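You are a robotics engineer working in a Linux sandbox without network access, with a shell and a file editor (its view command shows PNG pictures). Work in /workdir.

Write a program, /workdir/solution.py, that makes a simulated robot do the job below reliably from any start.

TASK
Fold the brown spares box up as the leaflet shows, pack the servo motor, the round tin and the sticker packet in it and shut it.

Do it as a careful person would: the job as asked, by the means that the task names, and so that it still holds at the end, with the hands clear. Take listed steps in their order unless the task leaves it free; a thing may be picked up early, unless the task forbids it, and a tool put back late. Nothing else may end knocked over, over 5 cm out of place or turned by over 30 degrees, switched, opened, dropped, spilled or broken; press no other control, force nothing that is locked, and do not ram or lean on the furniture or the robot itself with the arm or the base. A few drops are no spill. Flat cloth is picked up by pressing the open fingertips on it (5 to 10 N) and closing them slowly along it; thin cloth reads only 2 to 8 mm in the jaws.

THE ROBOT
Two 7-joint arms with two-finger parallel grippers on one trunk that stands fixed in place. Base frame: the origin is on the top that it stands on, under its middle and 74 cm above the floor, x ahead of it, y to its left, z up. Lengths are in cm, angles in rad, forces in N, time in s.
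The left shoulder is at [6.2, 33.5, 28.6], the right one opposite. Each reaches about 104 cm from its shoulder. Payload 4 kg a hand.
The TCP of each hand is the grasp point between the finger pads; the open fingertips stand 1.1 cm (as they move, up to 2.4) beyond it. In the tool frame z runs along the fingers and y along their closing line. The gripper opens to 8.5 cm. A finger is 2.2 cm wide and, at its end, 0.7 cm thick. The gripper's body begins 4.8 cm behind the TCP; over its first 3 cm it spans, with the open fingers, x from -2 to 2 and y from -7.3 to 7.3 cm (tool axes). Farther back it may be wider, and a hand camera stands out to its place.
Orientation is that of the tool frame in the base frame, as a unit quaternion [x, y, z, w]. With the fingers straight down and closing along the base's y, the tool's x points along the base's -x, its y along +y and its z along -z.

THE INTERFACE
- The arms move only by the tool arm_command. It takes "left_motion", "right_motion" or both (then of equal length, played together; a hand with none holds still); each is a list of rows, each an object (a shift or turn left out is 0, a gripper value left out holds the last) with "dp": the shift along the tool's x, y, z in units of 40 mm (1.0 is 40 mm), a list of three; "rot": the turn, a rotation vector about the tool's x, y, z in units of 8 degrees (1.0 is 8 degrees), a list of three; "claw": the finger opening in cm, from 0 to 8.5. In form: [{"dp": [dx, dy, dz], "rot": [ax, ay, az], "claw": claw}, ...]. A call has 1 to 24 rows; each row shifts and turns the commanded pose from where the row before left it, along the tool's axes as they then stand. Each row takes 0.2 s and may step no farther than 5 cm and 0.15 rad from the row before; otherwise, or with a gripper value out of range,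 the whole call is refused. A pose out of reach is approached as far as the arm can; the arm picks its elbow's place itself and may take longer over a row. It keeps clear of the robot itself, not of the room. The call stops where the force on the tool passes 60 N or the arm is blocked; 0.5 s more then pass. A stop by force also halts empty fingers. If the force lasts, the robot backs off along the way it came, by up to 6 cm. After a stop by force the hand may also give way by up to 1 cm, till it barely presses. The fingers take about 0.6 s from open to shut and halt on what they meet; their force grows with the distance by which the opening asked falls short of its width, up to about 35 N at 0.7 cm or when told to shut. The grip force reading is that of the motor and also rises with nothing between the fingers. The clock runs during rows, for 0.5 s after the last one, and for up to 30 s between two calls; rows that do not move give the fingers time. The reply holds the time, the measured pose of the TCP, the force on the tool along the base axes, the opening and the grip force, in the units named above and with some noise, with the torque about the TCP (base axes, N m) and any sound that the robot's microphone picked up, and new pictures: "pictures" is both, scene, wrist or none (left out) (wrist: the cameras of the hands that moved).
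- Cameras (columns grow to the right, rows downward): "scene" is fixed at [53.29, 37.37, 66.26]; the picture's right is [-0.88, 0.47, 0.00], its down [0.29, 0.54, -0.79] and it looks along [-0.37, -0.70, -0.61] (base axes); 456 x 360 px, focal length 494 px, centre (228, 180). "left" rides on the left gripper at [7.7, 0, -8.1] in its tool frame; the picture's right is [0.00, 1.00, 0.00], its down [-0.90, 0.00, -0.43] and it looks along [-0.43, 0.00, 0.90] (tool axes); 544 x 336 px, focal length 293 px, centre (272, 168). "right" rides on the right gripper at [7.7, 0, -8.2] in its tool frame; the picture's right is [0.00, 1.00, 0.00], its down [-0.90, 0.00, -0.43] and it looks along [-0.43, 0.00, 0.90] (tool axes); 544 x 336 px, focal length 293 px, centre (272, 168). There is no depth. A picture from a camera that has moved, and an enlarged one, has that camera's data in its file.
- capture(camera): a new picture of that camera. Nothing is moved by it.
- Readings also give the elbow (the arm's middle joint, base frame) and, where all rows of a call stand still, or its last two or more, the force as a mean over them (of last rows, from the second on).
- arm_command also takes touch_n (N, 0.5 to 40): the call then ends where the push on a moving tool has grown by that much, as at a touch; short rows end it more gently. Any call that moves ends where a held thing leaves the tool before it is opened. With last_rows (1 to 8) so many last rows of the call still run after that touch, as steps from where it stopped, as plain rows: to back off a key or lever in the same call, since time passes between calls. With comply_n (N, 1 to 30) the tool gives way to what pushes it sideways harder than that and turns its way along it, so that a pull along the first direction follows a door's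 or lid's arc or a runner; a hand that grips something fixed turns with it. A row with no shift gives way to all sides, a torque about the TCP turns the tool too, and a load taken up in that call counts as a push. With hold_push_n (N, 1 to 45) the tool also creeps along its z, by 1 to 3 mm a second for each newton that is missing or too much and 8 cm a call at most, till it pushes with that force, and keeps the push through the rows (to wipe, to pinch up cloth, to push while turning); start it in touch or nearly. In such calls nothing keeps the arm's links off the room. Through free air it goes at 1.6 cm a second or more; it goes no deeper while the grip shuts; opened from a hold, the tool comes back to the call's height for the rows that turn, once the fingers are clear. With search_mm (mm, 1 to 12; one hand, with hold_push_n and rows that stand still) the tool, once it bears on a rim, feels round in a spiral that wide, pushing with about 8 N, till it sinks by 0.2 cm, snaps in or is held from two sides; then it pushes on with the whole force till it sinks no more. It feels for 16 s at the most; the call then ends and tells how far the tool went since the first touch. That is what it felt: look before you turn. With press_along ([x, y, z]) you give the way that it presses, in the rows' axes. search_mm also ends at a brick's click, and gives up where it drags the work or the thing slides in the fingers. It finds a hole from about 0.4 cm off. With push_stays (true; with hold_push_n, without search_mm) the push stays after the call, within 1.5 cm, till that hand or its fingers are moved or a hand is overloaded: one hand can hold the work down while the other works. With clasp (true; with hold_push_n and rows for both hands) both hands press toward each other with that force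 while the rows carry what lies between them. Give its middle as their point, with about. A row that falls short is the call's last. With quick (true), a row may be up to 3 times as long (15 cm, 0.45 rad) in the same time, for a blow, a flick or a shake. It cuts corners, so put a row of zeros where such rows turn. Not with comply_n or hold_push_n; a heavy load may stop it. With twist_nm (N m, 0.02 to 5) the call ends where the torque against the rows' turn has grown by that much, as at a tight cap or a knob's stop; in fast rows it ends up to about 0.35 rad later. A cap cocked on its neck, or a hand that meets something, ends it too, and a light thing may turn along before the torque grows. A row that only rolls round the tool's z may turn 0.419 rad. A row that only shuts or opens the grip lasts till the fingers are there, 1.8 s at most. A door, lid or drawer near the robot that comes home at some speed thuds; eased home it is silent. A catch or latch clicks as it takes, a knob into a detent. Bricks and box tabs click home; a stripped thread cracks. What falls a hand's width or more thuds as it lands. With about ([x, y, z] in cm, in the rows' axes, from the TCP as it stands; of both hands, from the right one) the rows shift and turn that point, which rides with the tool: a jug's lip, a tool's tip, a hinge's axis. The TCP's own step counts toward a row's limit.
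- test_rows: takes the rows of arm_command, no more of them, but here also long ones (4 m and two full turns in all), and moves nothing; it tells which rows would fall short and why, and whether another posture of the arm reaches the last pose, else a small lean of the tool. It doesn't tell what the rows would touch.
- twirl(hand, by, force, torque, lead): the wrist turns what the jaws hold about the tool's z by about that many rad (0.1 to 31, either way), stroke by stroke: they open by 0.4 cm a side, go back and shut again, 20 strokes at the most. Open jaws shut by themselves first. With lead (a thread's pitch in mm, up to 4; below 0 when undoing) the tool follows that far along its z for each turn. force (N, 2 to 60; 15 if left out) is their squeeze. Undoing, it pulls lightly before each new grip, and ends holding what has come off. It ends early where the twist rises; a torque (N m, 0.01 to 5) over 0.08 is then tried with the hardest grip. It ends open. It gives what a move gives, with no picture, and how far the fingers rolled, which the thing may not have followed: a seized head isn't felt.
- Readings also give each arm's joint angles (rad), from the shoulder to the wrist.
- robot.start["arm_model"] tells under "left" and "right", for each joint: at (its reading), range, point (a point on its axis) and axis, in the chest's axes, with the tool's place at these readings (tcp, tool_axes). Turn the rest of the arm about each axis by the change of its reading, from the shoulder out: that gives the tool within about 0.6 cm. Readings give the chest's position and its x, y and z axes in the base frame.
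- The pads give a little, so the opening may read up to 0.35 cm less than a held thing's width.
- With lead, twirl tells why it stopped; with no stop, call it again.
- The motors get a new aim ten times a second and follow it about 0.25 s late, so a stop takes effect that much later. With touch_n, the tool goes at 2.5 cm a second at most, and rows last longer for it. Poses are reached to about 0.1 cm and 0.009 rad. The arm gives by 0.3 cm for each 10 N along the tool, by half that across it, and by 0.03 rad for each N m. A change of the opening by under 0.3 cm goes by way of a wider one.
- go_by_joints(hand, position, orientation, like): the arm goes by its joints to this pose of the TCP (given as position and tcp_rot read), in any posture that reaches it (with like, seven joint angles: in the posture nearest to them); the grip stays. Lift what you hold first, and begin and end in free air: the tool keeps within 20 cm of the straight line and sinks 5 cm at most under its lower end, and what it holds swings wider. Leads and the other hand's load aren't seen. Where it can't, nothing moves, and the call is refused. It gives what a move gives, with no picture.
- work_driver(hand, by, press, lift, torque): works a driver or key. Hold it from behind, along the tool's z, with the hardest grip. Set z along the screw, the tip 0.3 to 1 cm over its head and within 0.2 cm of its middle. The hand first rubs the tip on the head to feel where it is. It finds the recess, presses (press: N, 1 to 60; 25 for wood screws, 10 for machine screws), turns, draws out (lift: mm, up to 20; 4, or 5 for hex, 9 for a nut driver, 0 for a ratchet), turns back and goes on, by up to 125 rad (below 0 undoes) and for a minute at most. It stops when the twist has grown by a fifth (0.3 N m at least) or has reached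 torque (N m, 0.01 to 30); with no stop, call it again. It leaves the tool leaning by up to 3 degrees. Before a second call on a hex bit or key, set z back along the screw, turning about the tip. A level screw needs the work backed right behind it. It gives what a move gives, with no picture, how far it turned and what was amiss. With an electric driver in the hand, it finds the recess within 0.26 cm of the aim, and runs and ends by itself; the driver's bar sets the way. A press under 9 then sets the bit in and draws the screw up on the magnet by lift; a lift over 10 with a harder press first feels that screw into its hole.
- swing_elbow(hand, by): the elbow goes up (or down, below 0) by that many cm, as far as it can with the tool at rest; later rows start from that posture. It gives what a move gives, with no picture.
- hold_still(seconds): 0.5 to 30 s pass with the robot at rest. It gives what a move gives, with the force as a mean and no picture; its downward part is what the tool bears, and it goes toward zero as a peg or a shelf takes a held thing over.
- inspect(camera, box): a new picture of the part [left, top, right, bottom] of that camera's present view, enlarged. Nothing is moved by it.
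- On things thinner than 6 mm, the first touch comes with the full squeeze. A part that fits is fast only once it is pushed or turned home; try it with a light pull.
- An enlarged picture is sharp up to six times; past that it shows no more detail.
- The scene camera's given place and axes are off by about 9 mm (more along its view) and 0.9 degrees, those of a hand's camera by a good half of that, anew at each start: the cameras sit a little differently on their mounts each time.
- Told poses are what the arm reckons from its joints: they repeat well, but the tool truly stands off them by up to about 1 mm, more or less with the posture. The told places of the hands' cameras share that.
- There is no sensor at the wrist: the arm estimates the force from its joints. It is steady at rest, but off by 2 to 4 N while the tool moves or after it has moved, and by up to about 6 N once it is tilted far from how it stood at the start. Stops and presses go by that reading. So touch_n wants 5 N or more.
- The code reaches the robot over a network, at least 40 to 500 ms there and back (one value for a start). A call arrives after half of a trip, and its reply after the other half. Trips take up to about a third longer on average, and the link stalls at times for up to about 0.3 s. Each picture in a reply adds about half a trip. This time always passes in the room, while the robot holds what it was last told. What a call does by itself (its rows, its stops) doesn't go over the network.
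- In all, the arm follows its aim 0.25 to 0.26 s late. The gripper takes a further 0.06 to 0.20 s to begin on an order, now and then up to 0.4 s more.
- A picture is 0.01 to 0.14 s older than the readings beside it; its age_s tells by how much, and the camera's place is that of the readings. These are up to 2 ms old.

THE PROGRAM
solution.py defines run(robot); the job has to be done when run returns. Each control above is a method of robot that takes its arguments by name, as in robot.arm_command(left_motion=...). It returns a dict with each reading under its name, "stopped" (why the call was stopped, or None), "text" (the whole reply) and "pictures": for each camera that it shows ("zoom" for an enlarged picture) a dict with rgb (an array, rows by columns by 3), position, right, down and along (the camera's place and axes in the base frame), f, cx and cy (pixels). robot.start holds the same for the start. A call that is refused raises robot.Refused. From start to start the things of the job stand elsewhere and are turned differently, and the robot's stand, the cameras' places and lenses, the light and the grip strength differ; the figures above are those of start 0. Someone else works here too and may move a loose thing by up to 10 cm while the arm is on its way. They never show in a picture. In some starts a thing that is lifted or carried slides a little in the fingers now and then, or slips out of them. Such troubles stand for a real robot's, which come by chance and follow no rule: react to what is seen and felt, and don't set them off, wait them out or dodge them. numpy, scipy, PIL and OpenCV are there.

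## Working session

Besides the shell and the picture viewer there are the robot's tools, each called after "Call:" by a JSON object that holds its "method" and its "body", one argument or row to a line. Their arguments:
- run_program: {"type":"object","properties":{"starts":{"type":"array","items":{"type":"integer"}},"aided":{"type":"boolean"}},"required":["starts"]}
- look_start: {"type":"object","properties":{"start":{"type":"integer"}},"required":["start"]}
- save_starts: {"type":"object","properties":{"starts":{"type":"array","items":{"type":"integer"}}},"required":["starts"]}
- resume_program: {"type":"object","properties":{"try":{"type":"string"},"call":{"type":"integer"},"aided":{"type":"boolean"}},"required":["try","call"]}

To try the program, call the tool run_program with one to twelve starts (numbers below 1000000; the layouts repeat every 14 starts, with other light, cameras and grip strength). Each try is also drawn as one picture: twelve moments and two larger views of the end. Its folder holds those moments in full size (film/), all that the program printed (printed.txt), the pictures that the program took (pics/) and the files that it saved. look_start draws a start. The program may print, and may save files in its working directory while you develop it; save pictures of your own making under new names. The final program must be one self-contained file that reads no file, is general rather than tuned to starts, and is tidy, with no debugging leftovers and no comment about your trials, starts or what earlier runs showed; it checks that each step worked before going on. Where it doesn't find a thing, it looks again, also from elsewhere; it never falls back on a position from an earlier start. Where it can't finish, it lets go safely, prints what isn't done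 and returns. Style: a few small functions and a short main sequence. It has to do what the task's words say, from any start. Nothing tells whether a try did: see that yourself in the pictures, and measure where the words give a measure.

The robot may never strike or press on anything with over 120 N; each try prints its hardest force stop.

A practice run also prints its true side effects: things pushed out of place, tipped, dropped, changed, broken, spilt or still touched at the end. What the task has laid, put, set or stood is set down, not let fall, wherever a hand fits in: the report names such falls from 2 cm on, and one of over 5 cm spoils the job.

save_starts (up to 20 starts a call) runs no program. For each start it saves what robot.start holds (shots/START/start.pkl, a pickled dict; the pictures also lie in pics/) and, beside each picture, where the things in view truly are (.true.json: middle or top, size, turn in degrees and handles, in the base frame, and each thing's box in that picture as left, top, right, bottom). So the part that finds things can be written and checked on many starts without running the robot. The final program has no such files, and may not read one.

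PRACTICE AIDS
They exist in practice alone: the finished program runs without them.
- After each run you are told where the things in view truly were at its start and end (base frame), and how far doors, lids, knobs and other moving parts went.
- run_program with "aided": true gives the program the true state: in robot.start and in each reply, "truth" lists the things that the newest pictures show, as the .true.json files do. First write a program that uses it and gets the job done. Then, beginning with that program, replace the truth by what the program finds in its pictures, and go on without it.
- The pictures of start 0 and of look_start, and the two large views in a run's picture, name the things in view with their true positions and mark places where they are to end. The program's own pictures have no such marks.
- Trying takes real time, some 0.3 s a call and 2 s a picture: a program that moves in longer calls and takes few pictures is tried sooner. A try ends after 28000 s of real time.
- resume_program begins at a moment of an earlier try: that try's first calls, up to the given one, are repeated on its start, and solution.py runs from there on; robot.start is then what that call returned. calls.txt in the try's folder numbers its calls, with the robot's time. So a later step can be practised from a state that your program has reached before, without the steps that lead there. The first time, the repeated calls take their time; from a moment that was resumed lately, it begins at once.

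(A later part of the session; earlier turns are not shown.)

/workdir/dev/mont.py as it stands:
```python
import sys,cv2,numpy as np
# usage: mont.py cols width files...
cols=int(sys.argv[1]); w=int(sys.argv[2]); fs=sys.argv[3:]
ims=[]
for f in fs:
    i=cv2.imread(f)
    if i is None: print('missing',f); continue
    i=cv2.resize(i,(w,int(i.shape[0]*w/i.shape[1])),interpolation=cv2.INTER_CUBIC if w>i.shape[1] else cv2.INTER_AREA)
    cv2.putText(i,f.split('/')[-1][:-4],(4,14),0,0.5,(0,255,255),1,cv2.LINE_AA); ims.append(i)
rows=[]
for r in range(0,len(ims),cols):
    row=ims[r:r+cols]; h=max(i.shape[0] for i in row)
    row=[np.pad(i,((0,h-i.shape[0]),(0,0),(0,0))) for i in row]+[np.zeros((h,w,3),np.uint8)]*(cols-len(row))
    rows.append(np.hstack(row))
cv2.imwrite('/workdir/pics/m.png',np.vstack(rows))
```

Call:
{"method": "run_program", "body": {
  "starts": [22,36,64,30,33,35,40,43]
}}

```text
start 22: the program ran to its end; ended at 132 s after 53 calls; force stops 1, the hardest at 60 N; side effects: none; picture: runs/065_start22/film.png
truly, at the start (base frame, cm): brown spares box middle [19.9, 16.3, 0.1], turned 140.0 degrees; servo motor middle [20.5, 42.2, 1.0], turned 19.0 degrees; brown spares box inside top [19.8, 16.2, 0.2], turned 140.0 degrees; round tin middle [42.2, 27.6, 1.0], turned 11.0 degrees; sticker packet middle [34.4, 35.1, 0.9], turned 19.0 degrees; leaflet middle [34.3, -7.0, 13.8], turned -139.0 degrees; brown spares box left side middle [28.1, 9.4, 0.1], turned to -0.0 degrees (shut 90.0, open 0.0); brown spares box left front ear middle [34.6, 17.1, 0.1], turned to -0.0 degrees (shut 90.0, open 0.0); brown spares box left back ear middle [21.6, 1.7, 0.1], turned to 0.0 degrees (shut 90.0, open 0.0); brown spares box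 front wall middle [26.4, 24.0, 0.1], turned to -0.0 degrees (shut 90.0, open 0.0); brown spares box wall top middle [28.3, 26.2, 0.1], turned to -0.0 degrees (shut 90.0, open 0.0); brown spares box inner wall middle [30.1, 28.4, 0.1], turned to -0.0 degrees (shut 90.0, open 0.0); brown spares box back wall middle [13.4, 8.6, 0.1], turned to -0.0 degrees (shut 90.0, open 0.0); brown spares box left lid wing middle [14.3, -5.5, 0.1], turned to 0.0 degrees (shut 90.0, open 0.0); brown spares box lid middle [7.1, 1.1, 0.1], turned to 0.0 degrees (shut 90.0, open 0.0); brown spares box right side middle [11.7, 23.2, 0.1], turned to -0.0 degrees (shut 90.0, open 0.0)
truly, at the end (base frame, cm): brown spares box middle [19.9, 16.3, 0.1], turned 140.0 degrees; servo motor middle [20.5, 42.2, 1.0], turned 19.0 degrees; brown spares box inside top [19.8, 16.2, 0.2], turned 140.0 degrees; round tin middle [55.2, 14.1, 1.0], turned 11.0 degrees; sticker packet middle [60.2, 7.2, 0.9], turned 0.0 degrees; leaflet middle [34.3, -7.0, 13.8], turned -139.0 degrees; brown spares box left front ear middle [34.6, 17.1, 0.1], turned to -0.0 degrees (shut 90.0, open 0.0); brown spares box left back ear middle [21.6, 1.7, 0.1], turned to 0.0 degrees (shut 90.0, open 0.0); brown spares box left side middle [28.1, 9.4, 0.1], turned to -0.0 degrees (shut 90.0, open 0.0); brown spares box left lid wing middle [14.3, -5.5, 0.1], turned to 0.0 degrees (shut 90.0, open 0.0); brown spares box back wall middle [13.4, 8.6, 0.1], turned to -0.0 degrees (shut 90.0, open 0.0); brown spares box inner wall middle [30.1, 28.4, 0.1], turned to -0.0 degrees (shut 90.0, open 0.0); brown spares box wall top middle [28.3, 26.2, 0.1], turned to -0.0 degrees (shut 90.0, open 0.0); brown spares box front wall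 middle [26.4, 24.0, 0.1], turned to -0.0 degrees (shut 90.0, open 0.0); brown spares box lid middle [7.1, 1.1, 0.1], turned to 0.0 degrees (shut 90.0, open 0.0); brown spares box lid flap middle [1.1, -6.0, 0.1], turned to 0.0 degrees (shut 90.0, open 0.0)
truly, parts that move: brown spares box left side turns from 90 (shut) to 0 (open) degrees: -0 at the start, -0 to -0 on the way, -0 at the end; brown spares box left front ear turns from 90 (shut) to 0 (open) degrees: -0 at the start, -0 to -0 on the way, -0 at the end; brown spares box left back ear turns from 90 (shut) to 0 (open) degrees: 0 at the start, 0 to 0 on the way, 0 at the end; brown spares box front wall turns from 90 (shut) to 0 (open) degrees: -0 at the start, -0 to -0 on the way, -0 at the end; brown spares box wall top turns from 90 (shut) to 0 (open) degrees: -0 at the start, -0 to -0 on the way, -0 at the end; brown spares box inner wall turns from 90 (shut) to 0 (open) degrees: -0 at the start, -0 to -0 on the way, -0 at the end; brown spares box back wall turns from 90 (shut) to 0 (open) degrees: -0 at the start, -0 to -0 on the way, -0 at the end; brown spares box left lid wing turns from 90 (shut) to 0 (open) degrees: 0 at the start, 0 to 0 on the way, 0 at the end
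Not done: laying the card out, folding the tray, folding the lid, packing, shutting the box (a move was stopped in row 23 (left hand): the force on the tool passed its limit at 60 N (the readings are from after the stop); the commanded pose is now the measured one).

start 36: the program ran to its end; ended at 143 s after 53 calls; force stops 1, the hardest at 60 N; side effects: none; picture: runs/065_start36/film.png
truly, at the start (base frame, cm): brown spares box middle [19.9, 16.3, 0.1], turned 140.0 degrees; brown spares box inside top [19.8, 16.2, 0.2], turned 140.0 degrees; round tin middle [42.2, 27.6, 1.0], turned 11.0 degrees; sticker packet middle [34.4, 35.1, 0.9], turned 19.0 degrees; leaflet middle [34.3, -7.0, 13.8], turned -139.0 degrees; brown spares box left side middle [28.1, 9.4, 0.1], turned to -0.0 degrees (shut 90.0, open 0.0); brown spares box left front ear middle [34.6, 17.1, 0.1], turned to -0.0 degrees (shut 90.0, open 0.0); brown spares box left back ear middle [21.6, 1.7, 0.1], turned to 0.0 degrees (shut 90.0, open 0.0); brown spares box front wall middle [26.4, 24.0, 0.1], turned to -0.0 degrees (shut 90.0, open 0.0); brown spares box left lid wing middle [14.3, -5.5, 0.1], turned to 0.0 degrees (shut 90.0, open 0.0); brown spares box back wall middle [13.4, 8.6, 0.1], turned to -0.0 degrees (shut 90.0, open 0.0); brown spares box wall top middle [28.3, 26.2, 0.1], turned to -0.0 degrees (shut 90.0, open 0.0); brown spares box inner wall middle [30.1, 28.4, 0.1], turned to -0.0 degrees (shut 90.0, open 0.0); brown spares box lid middle [7.1, 1.1, 0.1], turned to 0.0 degrees (shut 90.0, open 0.0)
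truly, at the end (base frame, cm): brown spares box middle [19.9, 16.3, 0.1], turned 140.0 degrees; servo motor middle [20.5, 42.2, 1.0], turned 19.0 degrees; brown spares box inside top [19.8, 16.2, 0.2], turned 140.0 degrees; round tin middle [54.9, 13.1, 1.0], turned 11.0 degrees; sticker packet middle [58.9, 6.8, 0.9], turned 1.0 degrees; leaflet middle [34.3, -7.0, 13.8], turned -139.0 degrees; brown spares box left front ear middle [34.6, 17.1, 0.1], turned to -0.0 degrees (shut 90.0, open 0.0); door lever middle [87.2, 20.4, 28.1], turned to -0.0 degrees (shut 0.0, open 40.0); brown spares box left side middle [28.1, 9.4, 0.1], turned to -0.0 degrees (shut 90.0, open 0.0); brown spares box left back ear middle [21.6, 1.7, 0.1], turned to 0.0 degrees (shut 90.0, open 0.0); brown spares box left lid wing middle [14.3, -5.5, 0.1], turned to 0.0 degrees (shut 90.0, open 0.0); brown spares box inner wall middle [30.1, 28.4, 0.1], turned to -0.0 degrees (shut 90.0, open 0.0); brown spares box back wall middle [13.4, 8.6, 0.1], turned to -0.0 degrees (shut 90.0, open 0.0); brown spares box wall top middle [28.3, 26.2, 0.1], turned to -0.0 degrees (shut 90.0, open 0.0); brown spares box front wall middle [26.4, 24.0, 0.1], turned to -0.0 degrees (shut 90.0, open 0.0); brown spares box lid middle [7.1, 1.1, 0.1], turned to 0.0 degrees (shut 90.0, open 0.0)
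truly, parts that move: brown spares box left side turns from 90 (shut) to 0 (open) degrees: -0 at the start, -0 to -0 on the way, -0 at the end; brown spares box left front ear turns from 90 (shut) to 0 (open) degrees: -0 at the start, -0 to -0 on the way, -0 at the end; brown spares box left back ear turns from 90 (shut) to 0 (open) degrees: 0 at the start, 0 to 0 on the way, 0 at the end; brown spares box front wall turns from 90 (shut) to 0 (open) degrees: -0 at the start, -0 to -0 on the way, -0 at the end; brown spares box left lid wing turns from 90 (shut) to 0 (open) degrees: 0 at the start, 0 to 0 on the way, 0 at the end; brown spares box back wall turns from 90 (shut) to 0 (open) degrees: -0 at the start, -0 to -0 on the way, -0 at the end; brown spares box wall top turns from 90 (shut) to 0 (open) degrees: -0 at the start, -0 to -0 on the way, -0 at the end; brown spares box inner wall turns from 90 (shut) to 0 (open) degrees: -0 at the start, -0 to -0 on the way, -0 at the end
Not done: laying the card out, folding the tray, folding the lid, packing, shutting the box (a move was stopped in row 23 (left hand): the force on the tool passed its limit at 60 N (the readings are from after the stop); the commanded pose is now the measured one).

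start 64: the program ran to its end; ended at 142 s after 63 calls; force stops 1, the hardest at 60 N; side effects: sticker packet was let fall 3 cm into its place; picture: runs/065_start64/film.png
truly, at the start (base frame, cm): brown spares box middle [19.9, 16.3, 0.1], turned 140.0 degrees; brown spares box inside top [19.8, 16.2, 0.2], turned 140.0 degrees; round tin middle [42.2, 27.6, 1.0], turned 11.0 degrees; sticker packet middle [34.4, 35.1, 0.9], turned 19.0 degrees; leaflet middle [34.3, -7.0, 13.8], turned -139.0 degrees; brown spares box inner wall middle [30.1, 28.4, 0.1], turned to -0.0 degrees (shut 90.0, open 0.0); brown spares box left side middle [28.1, 9.4, 0.1], turned to -0.0 degrees (shut 90.0, open 0.0); brown spares box wall top middle [28.3, 26.2, 0.1], turned to -0.0 degrees (shut 90.0, open 0.0); brown spares box left front ear middle [34.6, 17.1, 0.1], turned to -0.0 degrees (shut 90.0, open 0.0); brown spares box left back ear middle [21.6, 1.7, 0.1], turned to 0.0 degrees (shut 90.0, open 0.0); brown spares box front wall middle [26.4, 24.0, 0.1], turned to -0.0 degrees (shut 90.0, open 0.0); brown spares box right front ear middle [18.2, 31.0, 0.1], turned to -0.0 degrees (shut 90.0, open 0.0); brown spares box left lid wing middle [14.3, -5.5, 0.1], turned to 0.0 degrees (shut 90.0, open 0.0); brown spares box back wall middle [13.4, 8.6, 0.1], turned to -0.0 degrees (shut 90.0, open 0.0); brown spares box lid middle [7.1, 1.1, 0.1], turned to 0.0 degrees (shut 90.0, open 0.0)
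truly, at the end (base frame, cm): brown spares box middle [19.9, 16.3, 0.1], turned 140.0 degrees; servo motor middle [20.5, 42.2, 1.0], turned 19.0 degrees; brown spares box inside top [19.8, 16.2, 0.2], turned 140.0 degrees; round tin middle [56.2, 12.2, 1.0], turned 11.0 degrees; sticker packet middle [60.0, 5.4, 0.9], turned 5.0 degrees; leaflet middle [34.3, -7.0, 13.8], turned -139.0 degrees; brown spares box left front ear middle [34.6, 17.1, 0.1], turned to -0.0 degrees (shut 90.0, open 0.0); brown spares box left back ear middle [21.6, 1.7, 0.1], turned to 0.0 degrees (shut 90.0, open 0.0); brown spares box left side middle [28.1, 9.4, 0.1], turned to -0.0 degrees (shut 90.0, open 0.0); brown spares box left lid wing middle [14.3, -5.5, 0.1], turned to 0.0 degrees (shut 90.0, open 0.0); brown spares box back wall middle [13.4, 8.6, 0.1], turned to -0.0 degrees (shut 90.0, open 0.0); brown spares box inner wall middle [30.1, 28.4, 0.1], turned to -0.0 degrees (shut 90.0, open 0.0); brown spares box wall top middle [28.3, 26.2, 0.1], turned to -0.0 degrees (shut 90.0, open 0.0); brown spares box front wall middle [26.4, 24.0, 0.1], turned to -0.0 degrees (shut 90.0, open 0.0); brown spares box lid middle [7.1, 1.1, 0.1], turned to 0.0 degrees (shut 90.0, open 0.0)
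truly, parts that move: brown spares box inner wall turns from 90 (shut) to 0 (open) degrees: -0 at the start, -0 to -0 on the way, -0 at the end; brown spares box left side turns from 90 (shut) to 0 (open) degrees: -0 at the start, -0 to -0 on the way, -0 at the end; brown spares box wall top turns from 90 (shut) to 0 (open) degrees: -0 at the start, -0 to -0 on the way, -0 at the end; brown spares box left front ear turns from 90 (shut) to 0 (open) degrees: -0 at the start, -0 to -0 on the way, -0 at the end; brown spares box left back ear turns from 90 (shut) to 0 (open) degrees: 0 at the start, 0 to 0 on the way, 0 at the end; brown spares box front wall turns from 90 (shut) to 0 (open) degrees: -0 at the start, -0 to -0 on the way, -0 at the end; brown spares box right front ear turns from 90 (shut) to 0 (open) degrees: -0 at the start, -0 to -0 on the way, -0 at the end; brown spares box left lid wing turns from 90 (shut) to 0 (open) degrees: 0 at the start, 0 to 0 on the way, 0 at the end
Not done: laying the card out, folding the tray, folding the lid, packing, shutting the box (a move was stopped in row 16 (left hand): the force on the tool passed its limit at 60 N (the readings are from after the stop); the commanded pose is now the measured one).

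start 30: the program ran to its end; ended at 1012 s after 392 calls; force stops 0; side effects: none; picture: runs/065_start30/film.png
truly, at the start (base frame, cm): brown spares box middle [30.6, -19.0, 0.1], turned 102.0 degrees; servo motor middle [38.6, -39.1, 1.0], turned -164.0 degrees; round tin middle [29.8, -38.2, 1.0], turned 153.0 degrees; sticker packet middle [17.9, -38.8, 0.9], turned -51.0 degrees; brown spares box left side middle [32.9, -29.5, 0.1], turned to -0.0 degrees (shut 90.0, open 0.0); brown spares box left front ear middle [42.8, -27.3, 0.1], turned to -0.0 degrees (shut 90.0, open 0.0); brown spares box right front ear middle [38.3, -6.4, 0.1], turned to -0.0 degrees (shut 90.0, open 0.0); brown spares box inner wall middle [46.1, -15.7, 0.1], turned to -0.0 degrees (shut 90.0, open 0.0); brown spares box left back ear middle [23.0, -31.6, 0.1], turned to 0.0 degrees (shut 90.0, open 0.0); brown spares box wall top middle [43.3, -16.3, 0.1], turned to -0.0 degrees (shut 90.0, open 0.0); brown spares box front wall middle [40.5, -16.9, 0.1], turned to -0.0 degrees (shut 90.0, open 0.0); brown spares box right side middle [28.4, -8.5, 0.1], turned to -0.0 degrees (shut 90.0, open 0.0); brown spares box left lid wing middle [12.9, -32.8, 0.1], turned to 0.0 degrees (shut 90.0, open 0.0); brown spares box back wall middle [20.7, -21.1, 0.1], turned to -0.0 degrees (shut 90.0, open 0.0)
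truly, at the end (base frame, cm): brown spares box left lid wing middle [36.0, -24.2, 3.3], turned to 93.4 degrees (shut 90.0, open 0.0); brown spares box right lid wing middle [36.1, -9.0, 3.3], turned to 93.2 degrees (shut 90.0, open 0.0); brown spares box left side middle [36.2, -24.7, 2.8], turned to 89.3 degrees (shut 90.0, open 0.0); brown spares box right side middle [36.3, -8.5, 2.8], turned to 89.9 degrees (shut 90.0, open 0.0); brown spares box lid middle [35.7, -16.6, 5.4], turned to 92.4 degrees (shut 90.0, open 0.0); brown spares box wall top middle [43.5, -16.6, 5.4], turned to 90.9 degrees (shut 90.0, open 0.0); brown spares box back wall middle [28.7, -16.6, 2.8], turned to 87.8 degrees (shut 90.0, open 0.0); brown spares box lid flap middle [42.9, -16.6, 3.1], turned to 87.4 degrees (shut 90.0, open 0.0); brown spares box inner wall middle [43.2, -16.6, 2.8], turned to 88.3 degrees (shut 90.0, open 0.0); brown spares box front wall middle [43.7, -16.6, 2.8], turned to 89.5 degrees (shut 90.0, open 0.0); red t-shirt middle [22.5, 29.8, 2.6], its own corners (two of the hem, then the upper outer ends) [[28.0, 32.1, 0.6], [25.4, 27.4, 0.2], [21.6, 33.1, 0.1], [22.6, 15.2, 0.7]], the middle of its top edge [18.5, 26.0, 0.2], 20% lying open
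truly, parts that move: brown spares box left side turns from 90 (shut) to 0 (open) degrees: -0 at the start, -0 to 146.7 on the way, 89.3 at the end; brown spares box left front ear turns from 90 (shut) to 0 (open) degrees: -0 at the start, -21.4 to 160.5 on the way, 89.6 at the end; brown spares box right front ear turns from 90 (shut) to 0 (open) degrees: -0 at the start, -17.9 to 158 on the way, 89.6 at the end; brown spares box inner wall turns from 90 (shut) to 0 (open) degrees: -0 at the start, -0 to 125.8 on the way, 88.3 at the end; brown spares box left back ear turns from 90 (shut) to 0 (open) degrees: 0 at the start, -21.4 to 161.4 on the way, 89.5 at the end; brown spares box wall top turns from 90 (shut) to 0 (open) degrees: -0 at the start, -0 to 92 on the way, 90.9 at the end; brown spares box front wall turns from 90 (shut) to 0 (open) degrees: -0 at the start, -0.1 to 90.5 on the way, 89.5 at the end; brown spares box right side turns from 90 (shut) to 0 (open) degrees: -0 at the start, -0 to 145.5 on the way, 89.9 at the end
The box is folded, packed and shut.

start 33: the program ran to its end; ended at 1012 s after 384 calls; force stops 0; side effects: none; picture: runs/065_start33/film.png
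truly, at the start (base frame, cm): brown spares box middle [26.9, -21.1, 0.1], turned 82.0 degrees; servo motor middle [38.7, -40.2, 1.0], turned 166.0 degrees; brown spares box inside top [26.7, -21.1, 0.2], turned 82.0 degrees; round tin middle [30.8, -41.7, 1.0], turned 123.0 degrees; sticker packet middle [21.2, -39.7, 0.9], turned 115.0 degrees; brown spares box left front ear middle [35.5, -33.1, 0.1], turned to -0.0 degrees (shut 90.0, open 0.0); brown spares box right front ear middle [38.4, -11.8, 0.1], turned to -0.0 degrees (shut 90.0, open 0.0); brown spares box inner wall middle [42.6, -23.2, 0.1], turned to -0.0 degrees (shut 90.0, open 0.0); brown spares box wall top middle [39.8, -22.8, 0.1], turned to -0.0 degrees (shut 90.0, open 0.0); brown spares box left side middle [25.4, -31.7, 0.1], turned to -0.0 degrees (shut 90.0, open 0.0); brown spares box front wall middle [36.9, -22.4, 0.1], turned to -0.0 degrees (shut 90.0, open 0.0); brown spares box right side middle [28.3, -10.4, 0.1], turned to -0.0 degrees (shut 90.0, open 0.0); brown spares box left back ear middle [15.5, -30.4, 0.1], turned to 0.0 degrees (shut 90.0, open 0.0)
truly, at the end (base frame, cm): brown spares box left lid wing middle [36.7, -23.9, 3.3], turned to 94.6 degrees (shut 90.0, open 0.0); brown spares box right lid wing middle [36.8, -8.7, 3.3], turned to 92.7 degrees (shut 90.0, open 0.0); brown spares box left side middle [36.9, -24.5, 2.8], turned to 89.3 degrees (shut 90.0, open 0.0); brown spares box right side middle [36.9, -8.3, 2.8], turned to 89.9 degrees (shut 90.0, open 0.0); brown spares box lid middle [36.4, -16.4, 5.4], turned to 92.3 degrees (shut 90.0, open 0.0); brown spares box back wall middle [29.4, -16.3, 2.8], turned to 87.8 degrees (shut 90.0, open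 0.0); brown spares box wall top middle [44.2, -16.4, 5.4], turned to 89.9 degrees (shut 90.0, open 0.0); brown spares box lid flap middle [43.6, -16.4, 3.1], turned to 87.5 degrees (shut 90.0, open 0.0); brown spares box inner wall middle [43.9, -16.4, 2.8], turned to 89.3 degrees (shut 90.0, open 0.0); brown spares box front wall middle [44.4, -16.4, 2.8], turned to 89.5 degrees (shut 90.0, open 0.0); red t-shirt middle [22.5, 29.8, 2.6], its own corners (two of the hem, then the upper outer ends) [[28.0, 32.1, 0.6], [25.4, 27.4, 0.2], [21.6, 33.1, 0.1], [22.6, 15.2, 0.7]], the middle of its top edge [18.5, 26.0, 0.2], 20% lying open
truly, parts that move: brown spares box left front ear turns from 90 (shut) to 0 (open) degrees: -0 at the start, -21 to 159.3 on the way, 89.6 at the end; brown spares box right front ear turns from 90 (shut) to 0 (open) degrees: -0 at the start, -21.8 to 159.7 on the way, 89.6 at the end; brown spares box inner wall turns from 90 (shut) to 0 (open) degrees: -0 at the start, -0.1 to 126.7 on the way, 89.3 at the end; brown spares box wall top turns from 90 (shut) to 0 (open) degrees: -0 at the start, -0.1 to 90.8 on the way, 89.9 at the end; brown spares box left side turns from 90 (shut) to 0 (open) degrees: -0 at the start, -0 to 146.5 on the way, 89.3 at the end; brown spares box front wall turns from 90 (shut) to 0 (open) degrees: -0 at the start, -0 to 90.5 on the way, 89.5 at the end; brown spares box right side turns from 90 (shut) to 0 (open) degrees: -0 at the start, -0 to 146.8 on the way, 89.9 at the end; brown spares box left back ear turns from 90 (shut) to 0 (open) degrees: 0 at the start, -20.9 to 160.6 on the way, 89.5 at the end
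The box is folded, packed and shut.

start 35: the program ran to its end; ended at 1074 s after 401 calls; force stops 0; side effects: none; picture: runs/065_start35/film.png
truly, at the start (base frame, cm): brown spares box middle [29.0, -25.6, 0.1], turned 117.0 degrees; servo motor middle [38.6, -50.0, 1.0], turned -85.0 degrees; brown spares box inside top [28.9, -25.7, 0.2], turned 117.0 degrees; round tin middle [26.2, -48.5, 1.0], turned 65.0 degrees; brown spares box inner wall middle [43.1, -18.4, 0.1], turned to -0.0 degrees (shut 90.0, open 0.0); brown spares box right front ear middle [33.2, -11.5, 0.1], turned to -0.0 degrees (shut 90.0, open 0.0); brown spares box wall top middle [40.6, -19.7, 0.1], turned to -0.0 degrees (shut 90.0, open 0.0); brown spares box front wall middle [38.0, -21.0, 0.1], turned to -0.0 degrees (shut 90.0, open 0.0); brown spares box left side middle [33.9, -35.2, 0.1], turned to -0.0 degrees (shut 90.0, open 0.0); brown spares box left front ear middle [43.0, -30.6, 0.1], turned to -0.0 degrees (shut 90.0, open 0.0); brown spares box right side middle [24.1, -16.1, 0.1], turned to -0.0 degrees (shut 90.0, open 0.0); brown spares box left back ear middle [25.0, -39.8, 0.1], turned to 0.0 degrees (shut 90.0, open 0.0)
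truly, at the end (base frame, cm): brown spares box middle [36.7, -16.6, 0.1], turned 91.0 degrees; brown spares box left lid wing middle [36.7, -24.2, 3.4], turned to 95.0 degrees (shut 90.0, open 0.0); brown spares box right lid wing middle [36.4, -8.9, 3.4], turned to 91.7 degrees (shut 90.0, open 0.0); brown spares box left side middle [36.9, -24.7, 2.8], turned to 89.3 degrees (shut 90.0, open 0.0); brown spares box right side middle [36.6, -8.5, 2.8], turned to 89.9 degrees (shut 90.0, open 0.0); brown spares box lid middle [36.2, -16.6, 5.4], turned to 91.9 degrees (shut 90.0, open 0.0); brown spares box back wall middle [29.2, -16.7, 2.8], turned to 87.7 degrees (shut 90.0, open 0.0); brown spares box wall top middle [44.0, -16.4, 5.4], turned to 91.4 degrees (shut 90.0, open 0.0); red t-shirt middle [22.5, 19.8, 2.6], its own corners (two of the hem, then the upper outer ends) [[28.0, 22.1, 0.6], [25.4, 17.4, 0.2], [21.6, 23.1, 0.1], [22.6, 5.2, 0.7]], the middle of its top edge [18.5, 16.0, 0.2], 20% lying open; brown spares box lid flap middle [43.4, -16.5, 3.2], turned to 87.9 degrees (shut 90.0, open 0.0); brown spares box inner wall middle [43.7, -16.5, 2.8], turned to 87.9 degrees (shut 90.0, open 0.0); brown spares box front wall middle [44.2, -16.4, 2.8], turned to 89.5 degrees (shut 90.0, open 0.0)
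truly, parts that move: brown spares box inner wall turns from 90 (shut) to 0 (open) degrees: -0 at the start, -0.1 to 126.8 on the way, 87.9 at the end; brown spares box right front ear turns from 90 (shut) to 0 (open) degrees: -0 at the start, -14.8 to 159.8 on the way, 89.6 at the end; brown spares box wall top turns from 90 (shut) to 0 (open) degrees: -0 at the start, -0.1 to 92.3 on the way, 91.4 at the end; brown spares box front wall turns from 90 (shut) to 0 (open) degrees: -0 at the start, -0.1 to 90.5 on the way, 89.5 at the end; brown spares box left side turns from 90 (shut) to 0 (open) degrees: -0 at the start, -0 to 147.3 on the way, 89.3 at the end; brown spares box left front ear turns from 90 (shut) to 0 (open) degrees: -0 at the start, -23.3 to 158.9 on the way, 89.6 at the end; brown spares box right side turns from 90 (shut) to 0 (open) degrees: -0 at the start, -0.1 to 145 on the way, 89.9 at the end; brown spares box left back ear turns from 90 (shut) to 0 (open) degrees: 0 at the start, -23.2 to 159.8 on the way, 89.5 at the end
The box is folded, packed and shut.

start 40: the program ran to its end; ended at 1040 s after 395 calls; force stops 0; side effects: none; picture: runs/065_start40/film.png
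truly, at the start (base frame, cm): brown spares box middle [29.9, -25.9, 0.1], turned 60.0 degrees; servo motor middle [37.1, -48.5, 1.0], turned 53.0 degrees; brown spares box inside top [29.8, -25.8, 0.2], turned 60.0 degrees; round tin middle [18.7, -43.1, 1.0], turned 145.0 degrees; sticker packet middle [20.6, -51.9, 0.9], turned -57.0 degrees; brown spares box left front ear middle [33.2, -40.3, 0.1], turned to -0.0 degrees (shut 90.0, open 0.0); brown spares box inner wall middle [43.6, -33.9, 0.1], turned to -0.0 degrees (shut 90.0, open 0.0); brown spares box wall top middle [41.1, -32.5, 0.1], turned to -0.0 degrees (shut 90.0, open 0.0); brown spares box front wall middle [38.6, -31.0, 0.1], turned to -0.0 degrees (shut 90.0, open 0.0); brown spares box left side middle [24.4, -35.2, 0.1], turned to -0.0 degrees (shut 90.0, open 0.0); brown spares box right front ear middle [44.0, -21.7, 0.1], turned to -0.0 degrees (shut 90.0, open 0.0); brown spares box right side middle [35.3, -16.6, 0.1], turned to -0.0 degrees (shut 90.0, open 0.0); brown spares box left back ear middle [15.8, -30.1, 0.1], turned to 0.0 degrees (shut 90.0, open 0.0); brown spares box back wall middle [21.1, -20.8, 0.1], turned to -0.0 degrees (shut 90.0, open 0.0); brown spares box right back ear middle [26.6, -11.6, 0.1], turned to 0.0 degrees (shut 90.0, open 0.0)
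truly, at the end (base frame, cm): brown spares box left lid wing middle [36.5, -24.6, 3.3], turned to 94.6 degrees (shut 90.0, open 0.0); brown spares box left side middle [36.7, -25.2, 2.8], turned to 89.3 degrees (shut 90.0, open 0.0); brown spares box right lid wing middle [36.3, -9.4, 3.3], turned to 92.7 degrees (shut 90.0, open 0.0); brown spares box right side middle [36.5, -8.9, 2.8], turned to 89.3 degrees (shut 90.0, open 0.0); brown spares box lid middle [36.1, -17.0, 5.4], turned to 92.5 degrees (shut 90.0, open 0.0); brown spares box back wall middle [29.0, -17.1, 2.8], turned to 87.8 degrees (shut 90.0, open 0.0); brown spares box wall top middle [43.9, -16.9, 5.4], turned to 90.3 degrees (shut 90.0, open 0.0); brown spares box lid flap middle [43.2, -17.0, 3.1], turned to 87.4 degrees (shut 90.0, open 0.0); red t-shirt middle [22.5, 19.8, 2.6], its own corners (two of the hem, then the upper outer ends) [[28.0, 22.1, 0.6], [25.4, 17.4, 0.2], [21.6, 23.1, 0.1], [22.6, 5.2, 0.7]], the middle of its top edge [18.5, 16.0, 0.2], 20% lying open; brown spares box inner wall middle [43.6, -17.0, 2.8], turned to 88.9 degrees (shut 90.0, open 0.0); brown spares box front wall middle [44.1, -16.9, 2.8], turned to 89.5 degrees (shut 90.0, open 0.0)
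truly, parts that move: brown spares box left front ear turns from 90 (shut) to 0 (open) degrees: -0 at the start, -21.7 to 157.7 on the way, 89.6 at the end; brown spares box inner wall turns from 90 (shut) to 0 (open) degrees: -0 at the start, -0 to 125.6 on the way, 88.9 at the end; brown spares box wall top turns from 90 (shut) to 0 (open) degrees: -0 at the start, -0 to 90.9 on the way, 90.3 at the end; brown spares box front wall turns from 90 (shut) to 0 (open) degrees: -0 at the start, -0 to 90.5 on the way, 89.5 at the end; brown spares box left side turns from 90 (shut) to 0 (open) degrees: -0 at the start, -0 to 146.8 on the way, 89.3 at the end; brown spares box right front ear turns from 90 (shut) to 0 (open) degrees: -0 at the start, -19.1 to 161 on the way, 89.6 at the end; brown spares box right side turns from 90 (shut) to 0 (open) degrees: -0 at the start, -0 to 145.9 on the way, 89.3 at the end; brown spares box left back ear turns from 90 (shut) to 0 (open) degrees: 0 at the start, -21.6 to 159.5 on the way, 89.5 at the end
The box is folded, packed and shut.

start 43: the program ran to its end; ended at 956 s after 381 calls; force stops 0; side effects: none; picture: runs/065_start43/film.png
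truly, at the start (base frame, cm): brown spares box middle [25.2, -27.7, 0.1], turned 110.0 degrees; servo motor middle [40.3, -47.9, 1.0], turned -19.0 degrees; brown spares box inside top [25.1, -27.7, 0.2], turned 110.0 degrees; round tin middle [30.9, -51.2, 1.0], turned -116.0 degrees; sticker packet middle [19.1, -51.6, 0.9], turned -176.0 degrees; brown spares box left side middle [28.9, -37.8, 0.1], turned to -0.0 degrees (shut 90.0, open 0.0); brown spares box left front ear middle [38.4, -34.3, 0.1], turned to -0.0 degrees (shut 90.0, open 0.0); brown spares box inner wall middle [40.1, -22.3, 0.1], turned to -0.0 degrees (shut 90.0, open 0.0); brown spares box left back ear middle [19.4, -41.2, 0.1], turned to 0.0 degrees (shut 90.0, open 0.0); brown spares box wall top middle [37.5, -23.3, 0.1], turned to -0.0 degrees (shut 90.0, open 0.0); brown spares box right front ear middle [31.1, -14.1, 0.1], turned to -0.0 degrees (shut 90.0, open 0.0); brown spares box front wall middle [34.8, -24.2, 0.1], turned to -0.0 degrees (shut 90.0, open 0.0); brown spares box back wall middle [15.7, -31.1, 0.1], turned to -0.0 degrees (shut 90.0, open 0.0); brown spares box left lid wing middle [9.5, -43.8, 0.1], turned to 0.0 degrees (shut 90.0, open 0.0)
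truly, at the end (base frame, cm): brown spares box left lid wing middle [36.9, -24.5, 3.3], turned to 92.4 degrees (shut 90.0, open 0.0); brown spares box right lid wing middle [36.5, -9.2, 3.3], turned to 92.9 degrees (shut 90.0, open 0.0); brown spares box left side middle [37.1, -25.0, 2.8], turned to 89.3 degrees (shut 90.0, open 0.0); brown spares box right side middle [36.7, -8.7, 2.8], turned to 89.9 degrees (shut 90.0, open 0.0); brown spares box lid middle [36.3, -16.8, 5.3], turned to 92.8 degrees (shut 90.0, open 0.0); brown spares box back wall middle [29.3, -17.0, 2.8], turned to 87.8 degrees (shut 90.0, open 0.0); brown spares box wall top middle [44.2, -16.7, 5.4], turned to 88.7 degrees (shut 90.0, open 0.0); red t-shirt middle [22.5, 19.8, 2.6], its own corners (two of the hem, then the upper outer ends) [[28.0, 22.1, 0.6], [25.4, 17.4, 0.2], [21.6, 23.1, 0.1], [22.6, 5.2, 0.7]], the middle of its top edge [18.5, 16.0, 0.2], 20% lying open; brown spares box lid flap middle [43.5, -16.7, 3.0], turned to 87.1 degrees (shut 90.0, open 0.0); brown spares box inner wall middle [43.9, -16.7, 2.8], turned to 90.6 degrees (shut 90.0, open 0.0); brown spares box front wall middle [44.4, -16.7, 2.8], turned to 89.5 degrees (shut 90.0, open 0.0)
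truly, parts that move: brown spares box left side turns from 90 (shut) to 0 (open) degrees: -0 at the start, -0 to 145.1 on the way, 89.3 at the end; brown spares box left front ear turns from 90 (shut) to 0 (open) degrees: -0 at the start, -14.9 to 158.5 on the way, 89.6 at the end; brown spares box inner wall turns from 90 (shut) to 0 (open) degrees: -0 at the start, -0 to 126.6 on the way, 90.6 at the end; brown spares box left back ear turns from 90 (shut) to 0 (open) degrees: 0 at the start, -14.9 to 160.5 on the way, 89.5 at the end; brown spares box wall top turns from 90 (shut) to 0 (open) degrees: -0 at the start, -0 to 90.3 on the way, 88.7 at the end; brown spares box right front ear turns from 90 (shut) to 0 (open) degrees: -0 at the start, -22.3 to 159 on the way, 89.6 at the end; brown spares box front wall turns from 90 (shut) to 0 (open) degrees: -0 at the start, -0.1 to 90.5 on the way, 89.5 at the end; brown spares box back wall turns from 90 (shut) to 0 (open) degrees: -0 at the start, -2.9 to 90.5 on the way, 87.8 at the end
The box is folded, packed and shut.
```

```bash
cd /workdir; for s in 22 64; do echo == $s; cut -c1-130 runs/065_start$s/log.txt | tail -n +4 | awk '{printf "%s | ",$0}END{print ""}'; done; for s in 30 33 35 40 43; do echo $s $(grep -c drag runs/065_start$s/log.txt) $(grep -E 'LETGO| F |reach|lost' runs/065_start$s/log.txt | cut -c1-60); done; python3 dev/mont.py 3 540 $(ls runs/065_start22/film/* | tail -2) $(ls runs/065_start22/pics/*left.png | tail -1)
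```

```text
== 22
[25] round tin [ 42.  -27.6] 0 d0.2 | [28] round tin [ 42.  -27.6] 0 d0.2 | [36] round tin [ 55.1 -14.1] 0 d0.2 | [40] [ 19.9 -16.4 -50.1] q0.91 | [41] sticker p [ 34.2 -35. ] 160 d0.2 | [44] sticker p [ 34.3 -35. ] 160 d0.1 | [48] stopped in row 23 (left hand): the force on the tool passed its limit at 60 N (the readings are from | [48] LETGO a move was stopped in row 23 (left hand): the force on the tool passed its limit at 60 N (the readings are from after t | Not done: laying the card out, folding the tray, folding the lid, packing, shutting the box (a move was stopped in row 23 (left ha | 
== 64
[25] round tin [ 42.  -27.5] 0 d0.2 | [28] round tin [ 42.  -27.5] 0 d0.2 | [36] round tin [ 56.1 -12.1] 0 d0.2 | [40] [ 19.9 -16.2 -50. ] q0.91 | [41] sticker p [ 34.3 -34.9] 159 d0.2 | [44] sticker p [ 34.3 -35. ] 160 d0.1 | [48] lost | [51] sticker p [ 44.1 -23.2] 168 d0.1 | [54] sticker p [ 44.1 -23.3] 169 d0.2 | [58] stopped in row 16 (left hand): the force on the tool passed its limit at 60 N (the readings are from | [58] LETGO a move was stopped in row 16 (left hand): the force on the tool passed its limit at 60 N (the readings are from after t | Not done: laying the card out, folding the tray, folding the lid, packing, shutting the box (a move was stopped in row 16 (left ha | 
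30 3 [380] lost
33 3 [372] lost
35 4
40 4 [383] lost
43 3 [233] lost [369] lost
```

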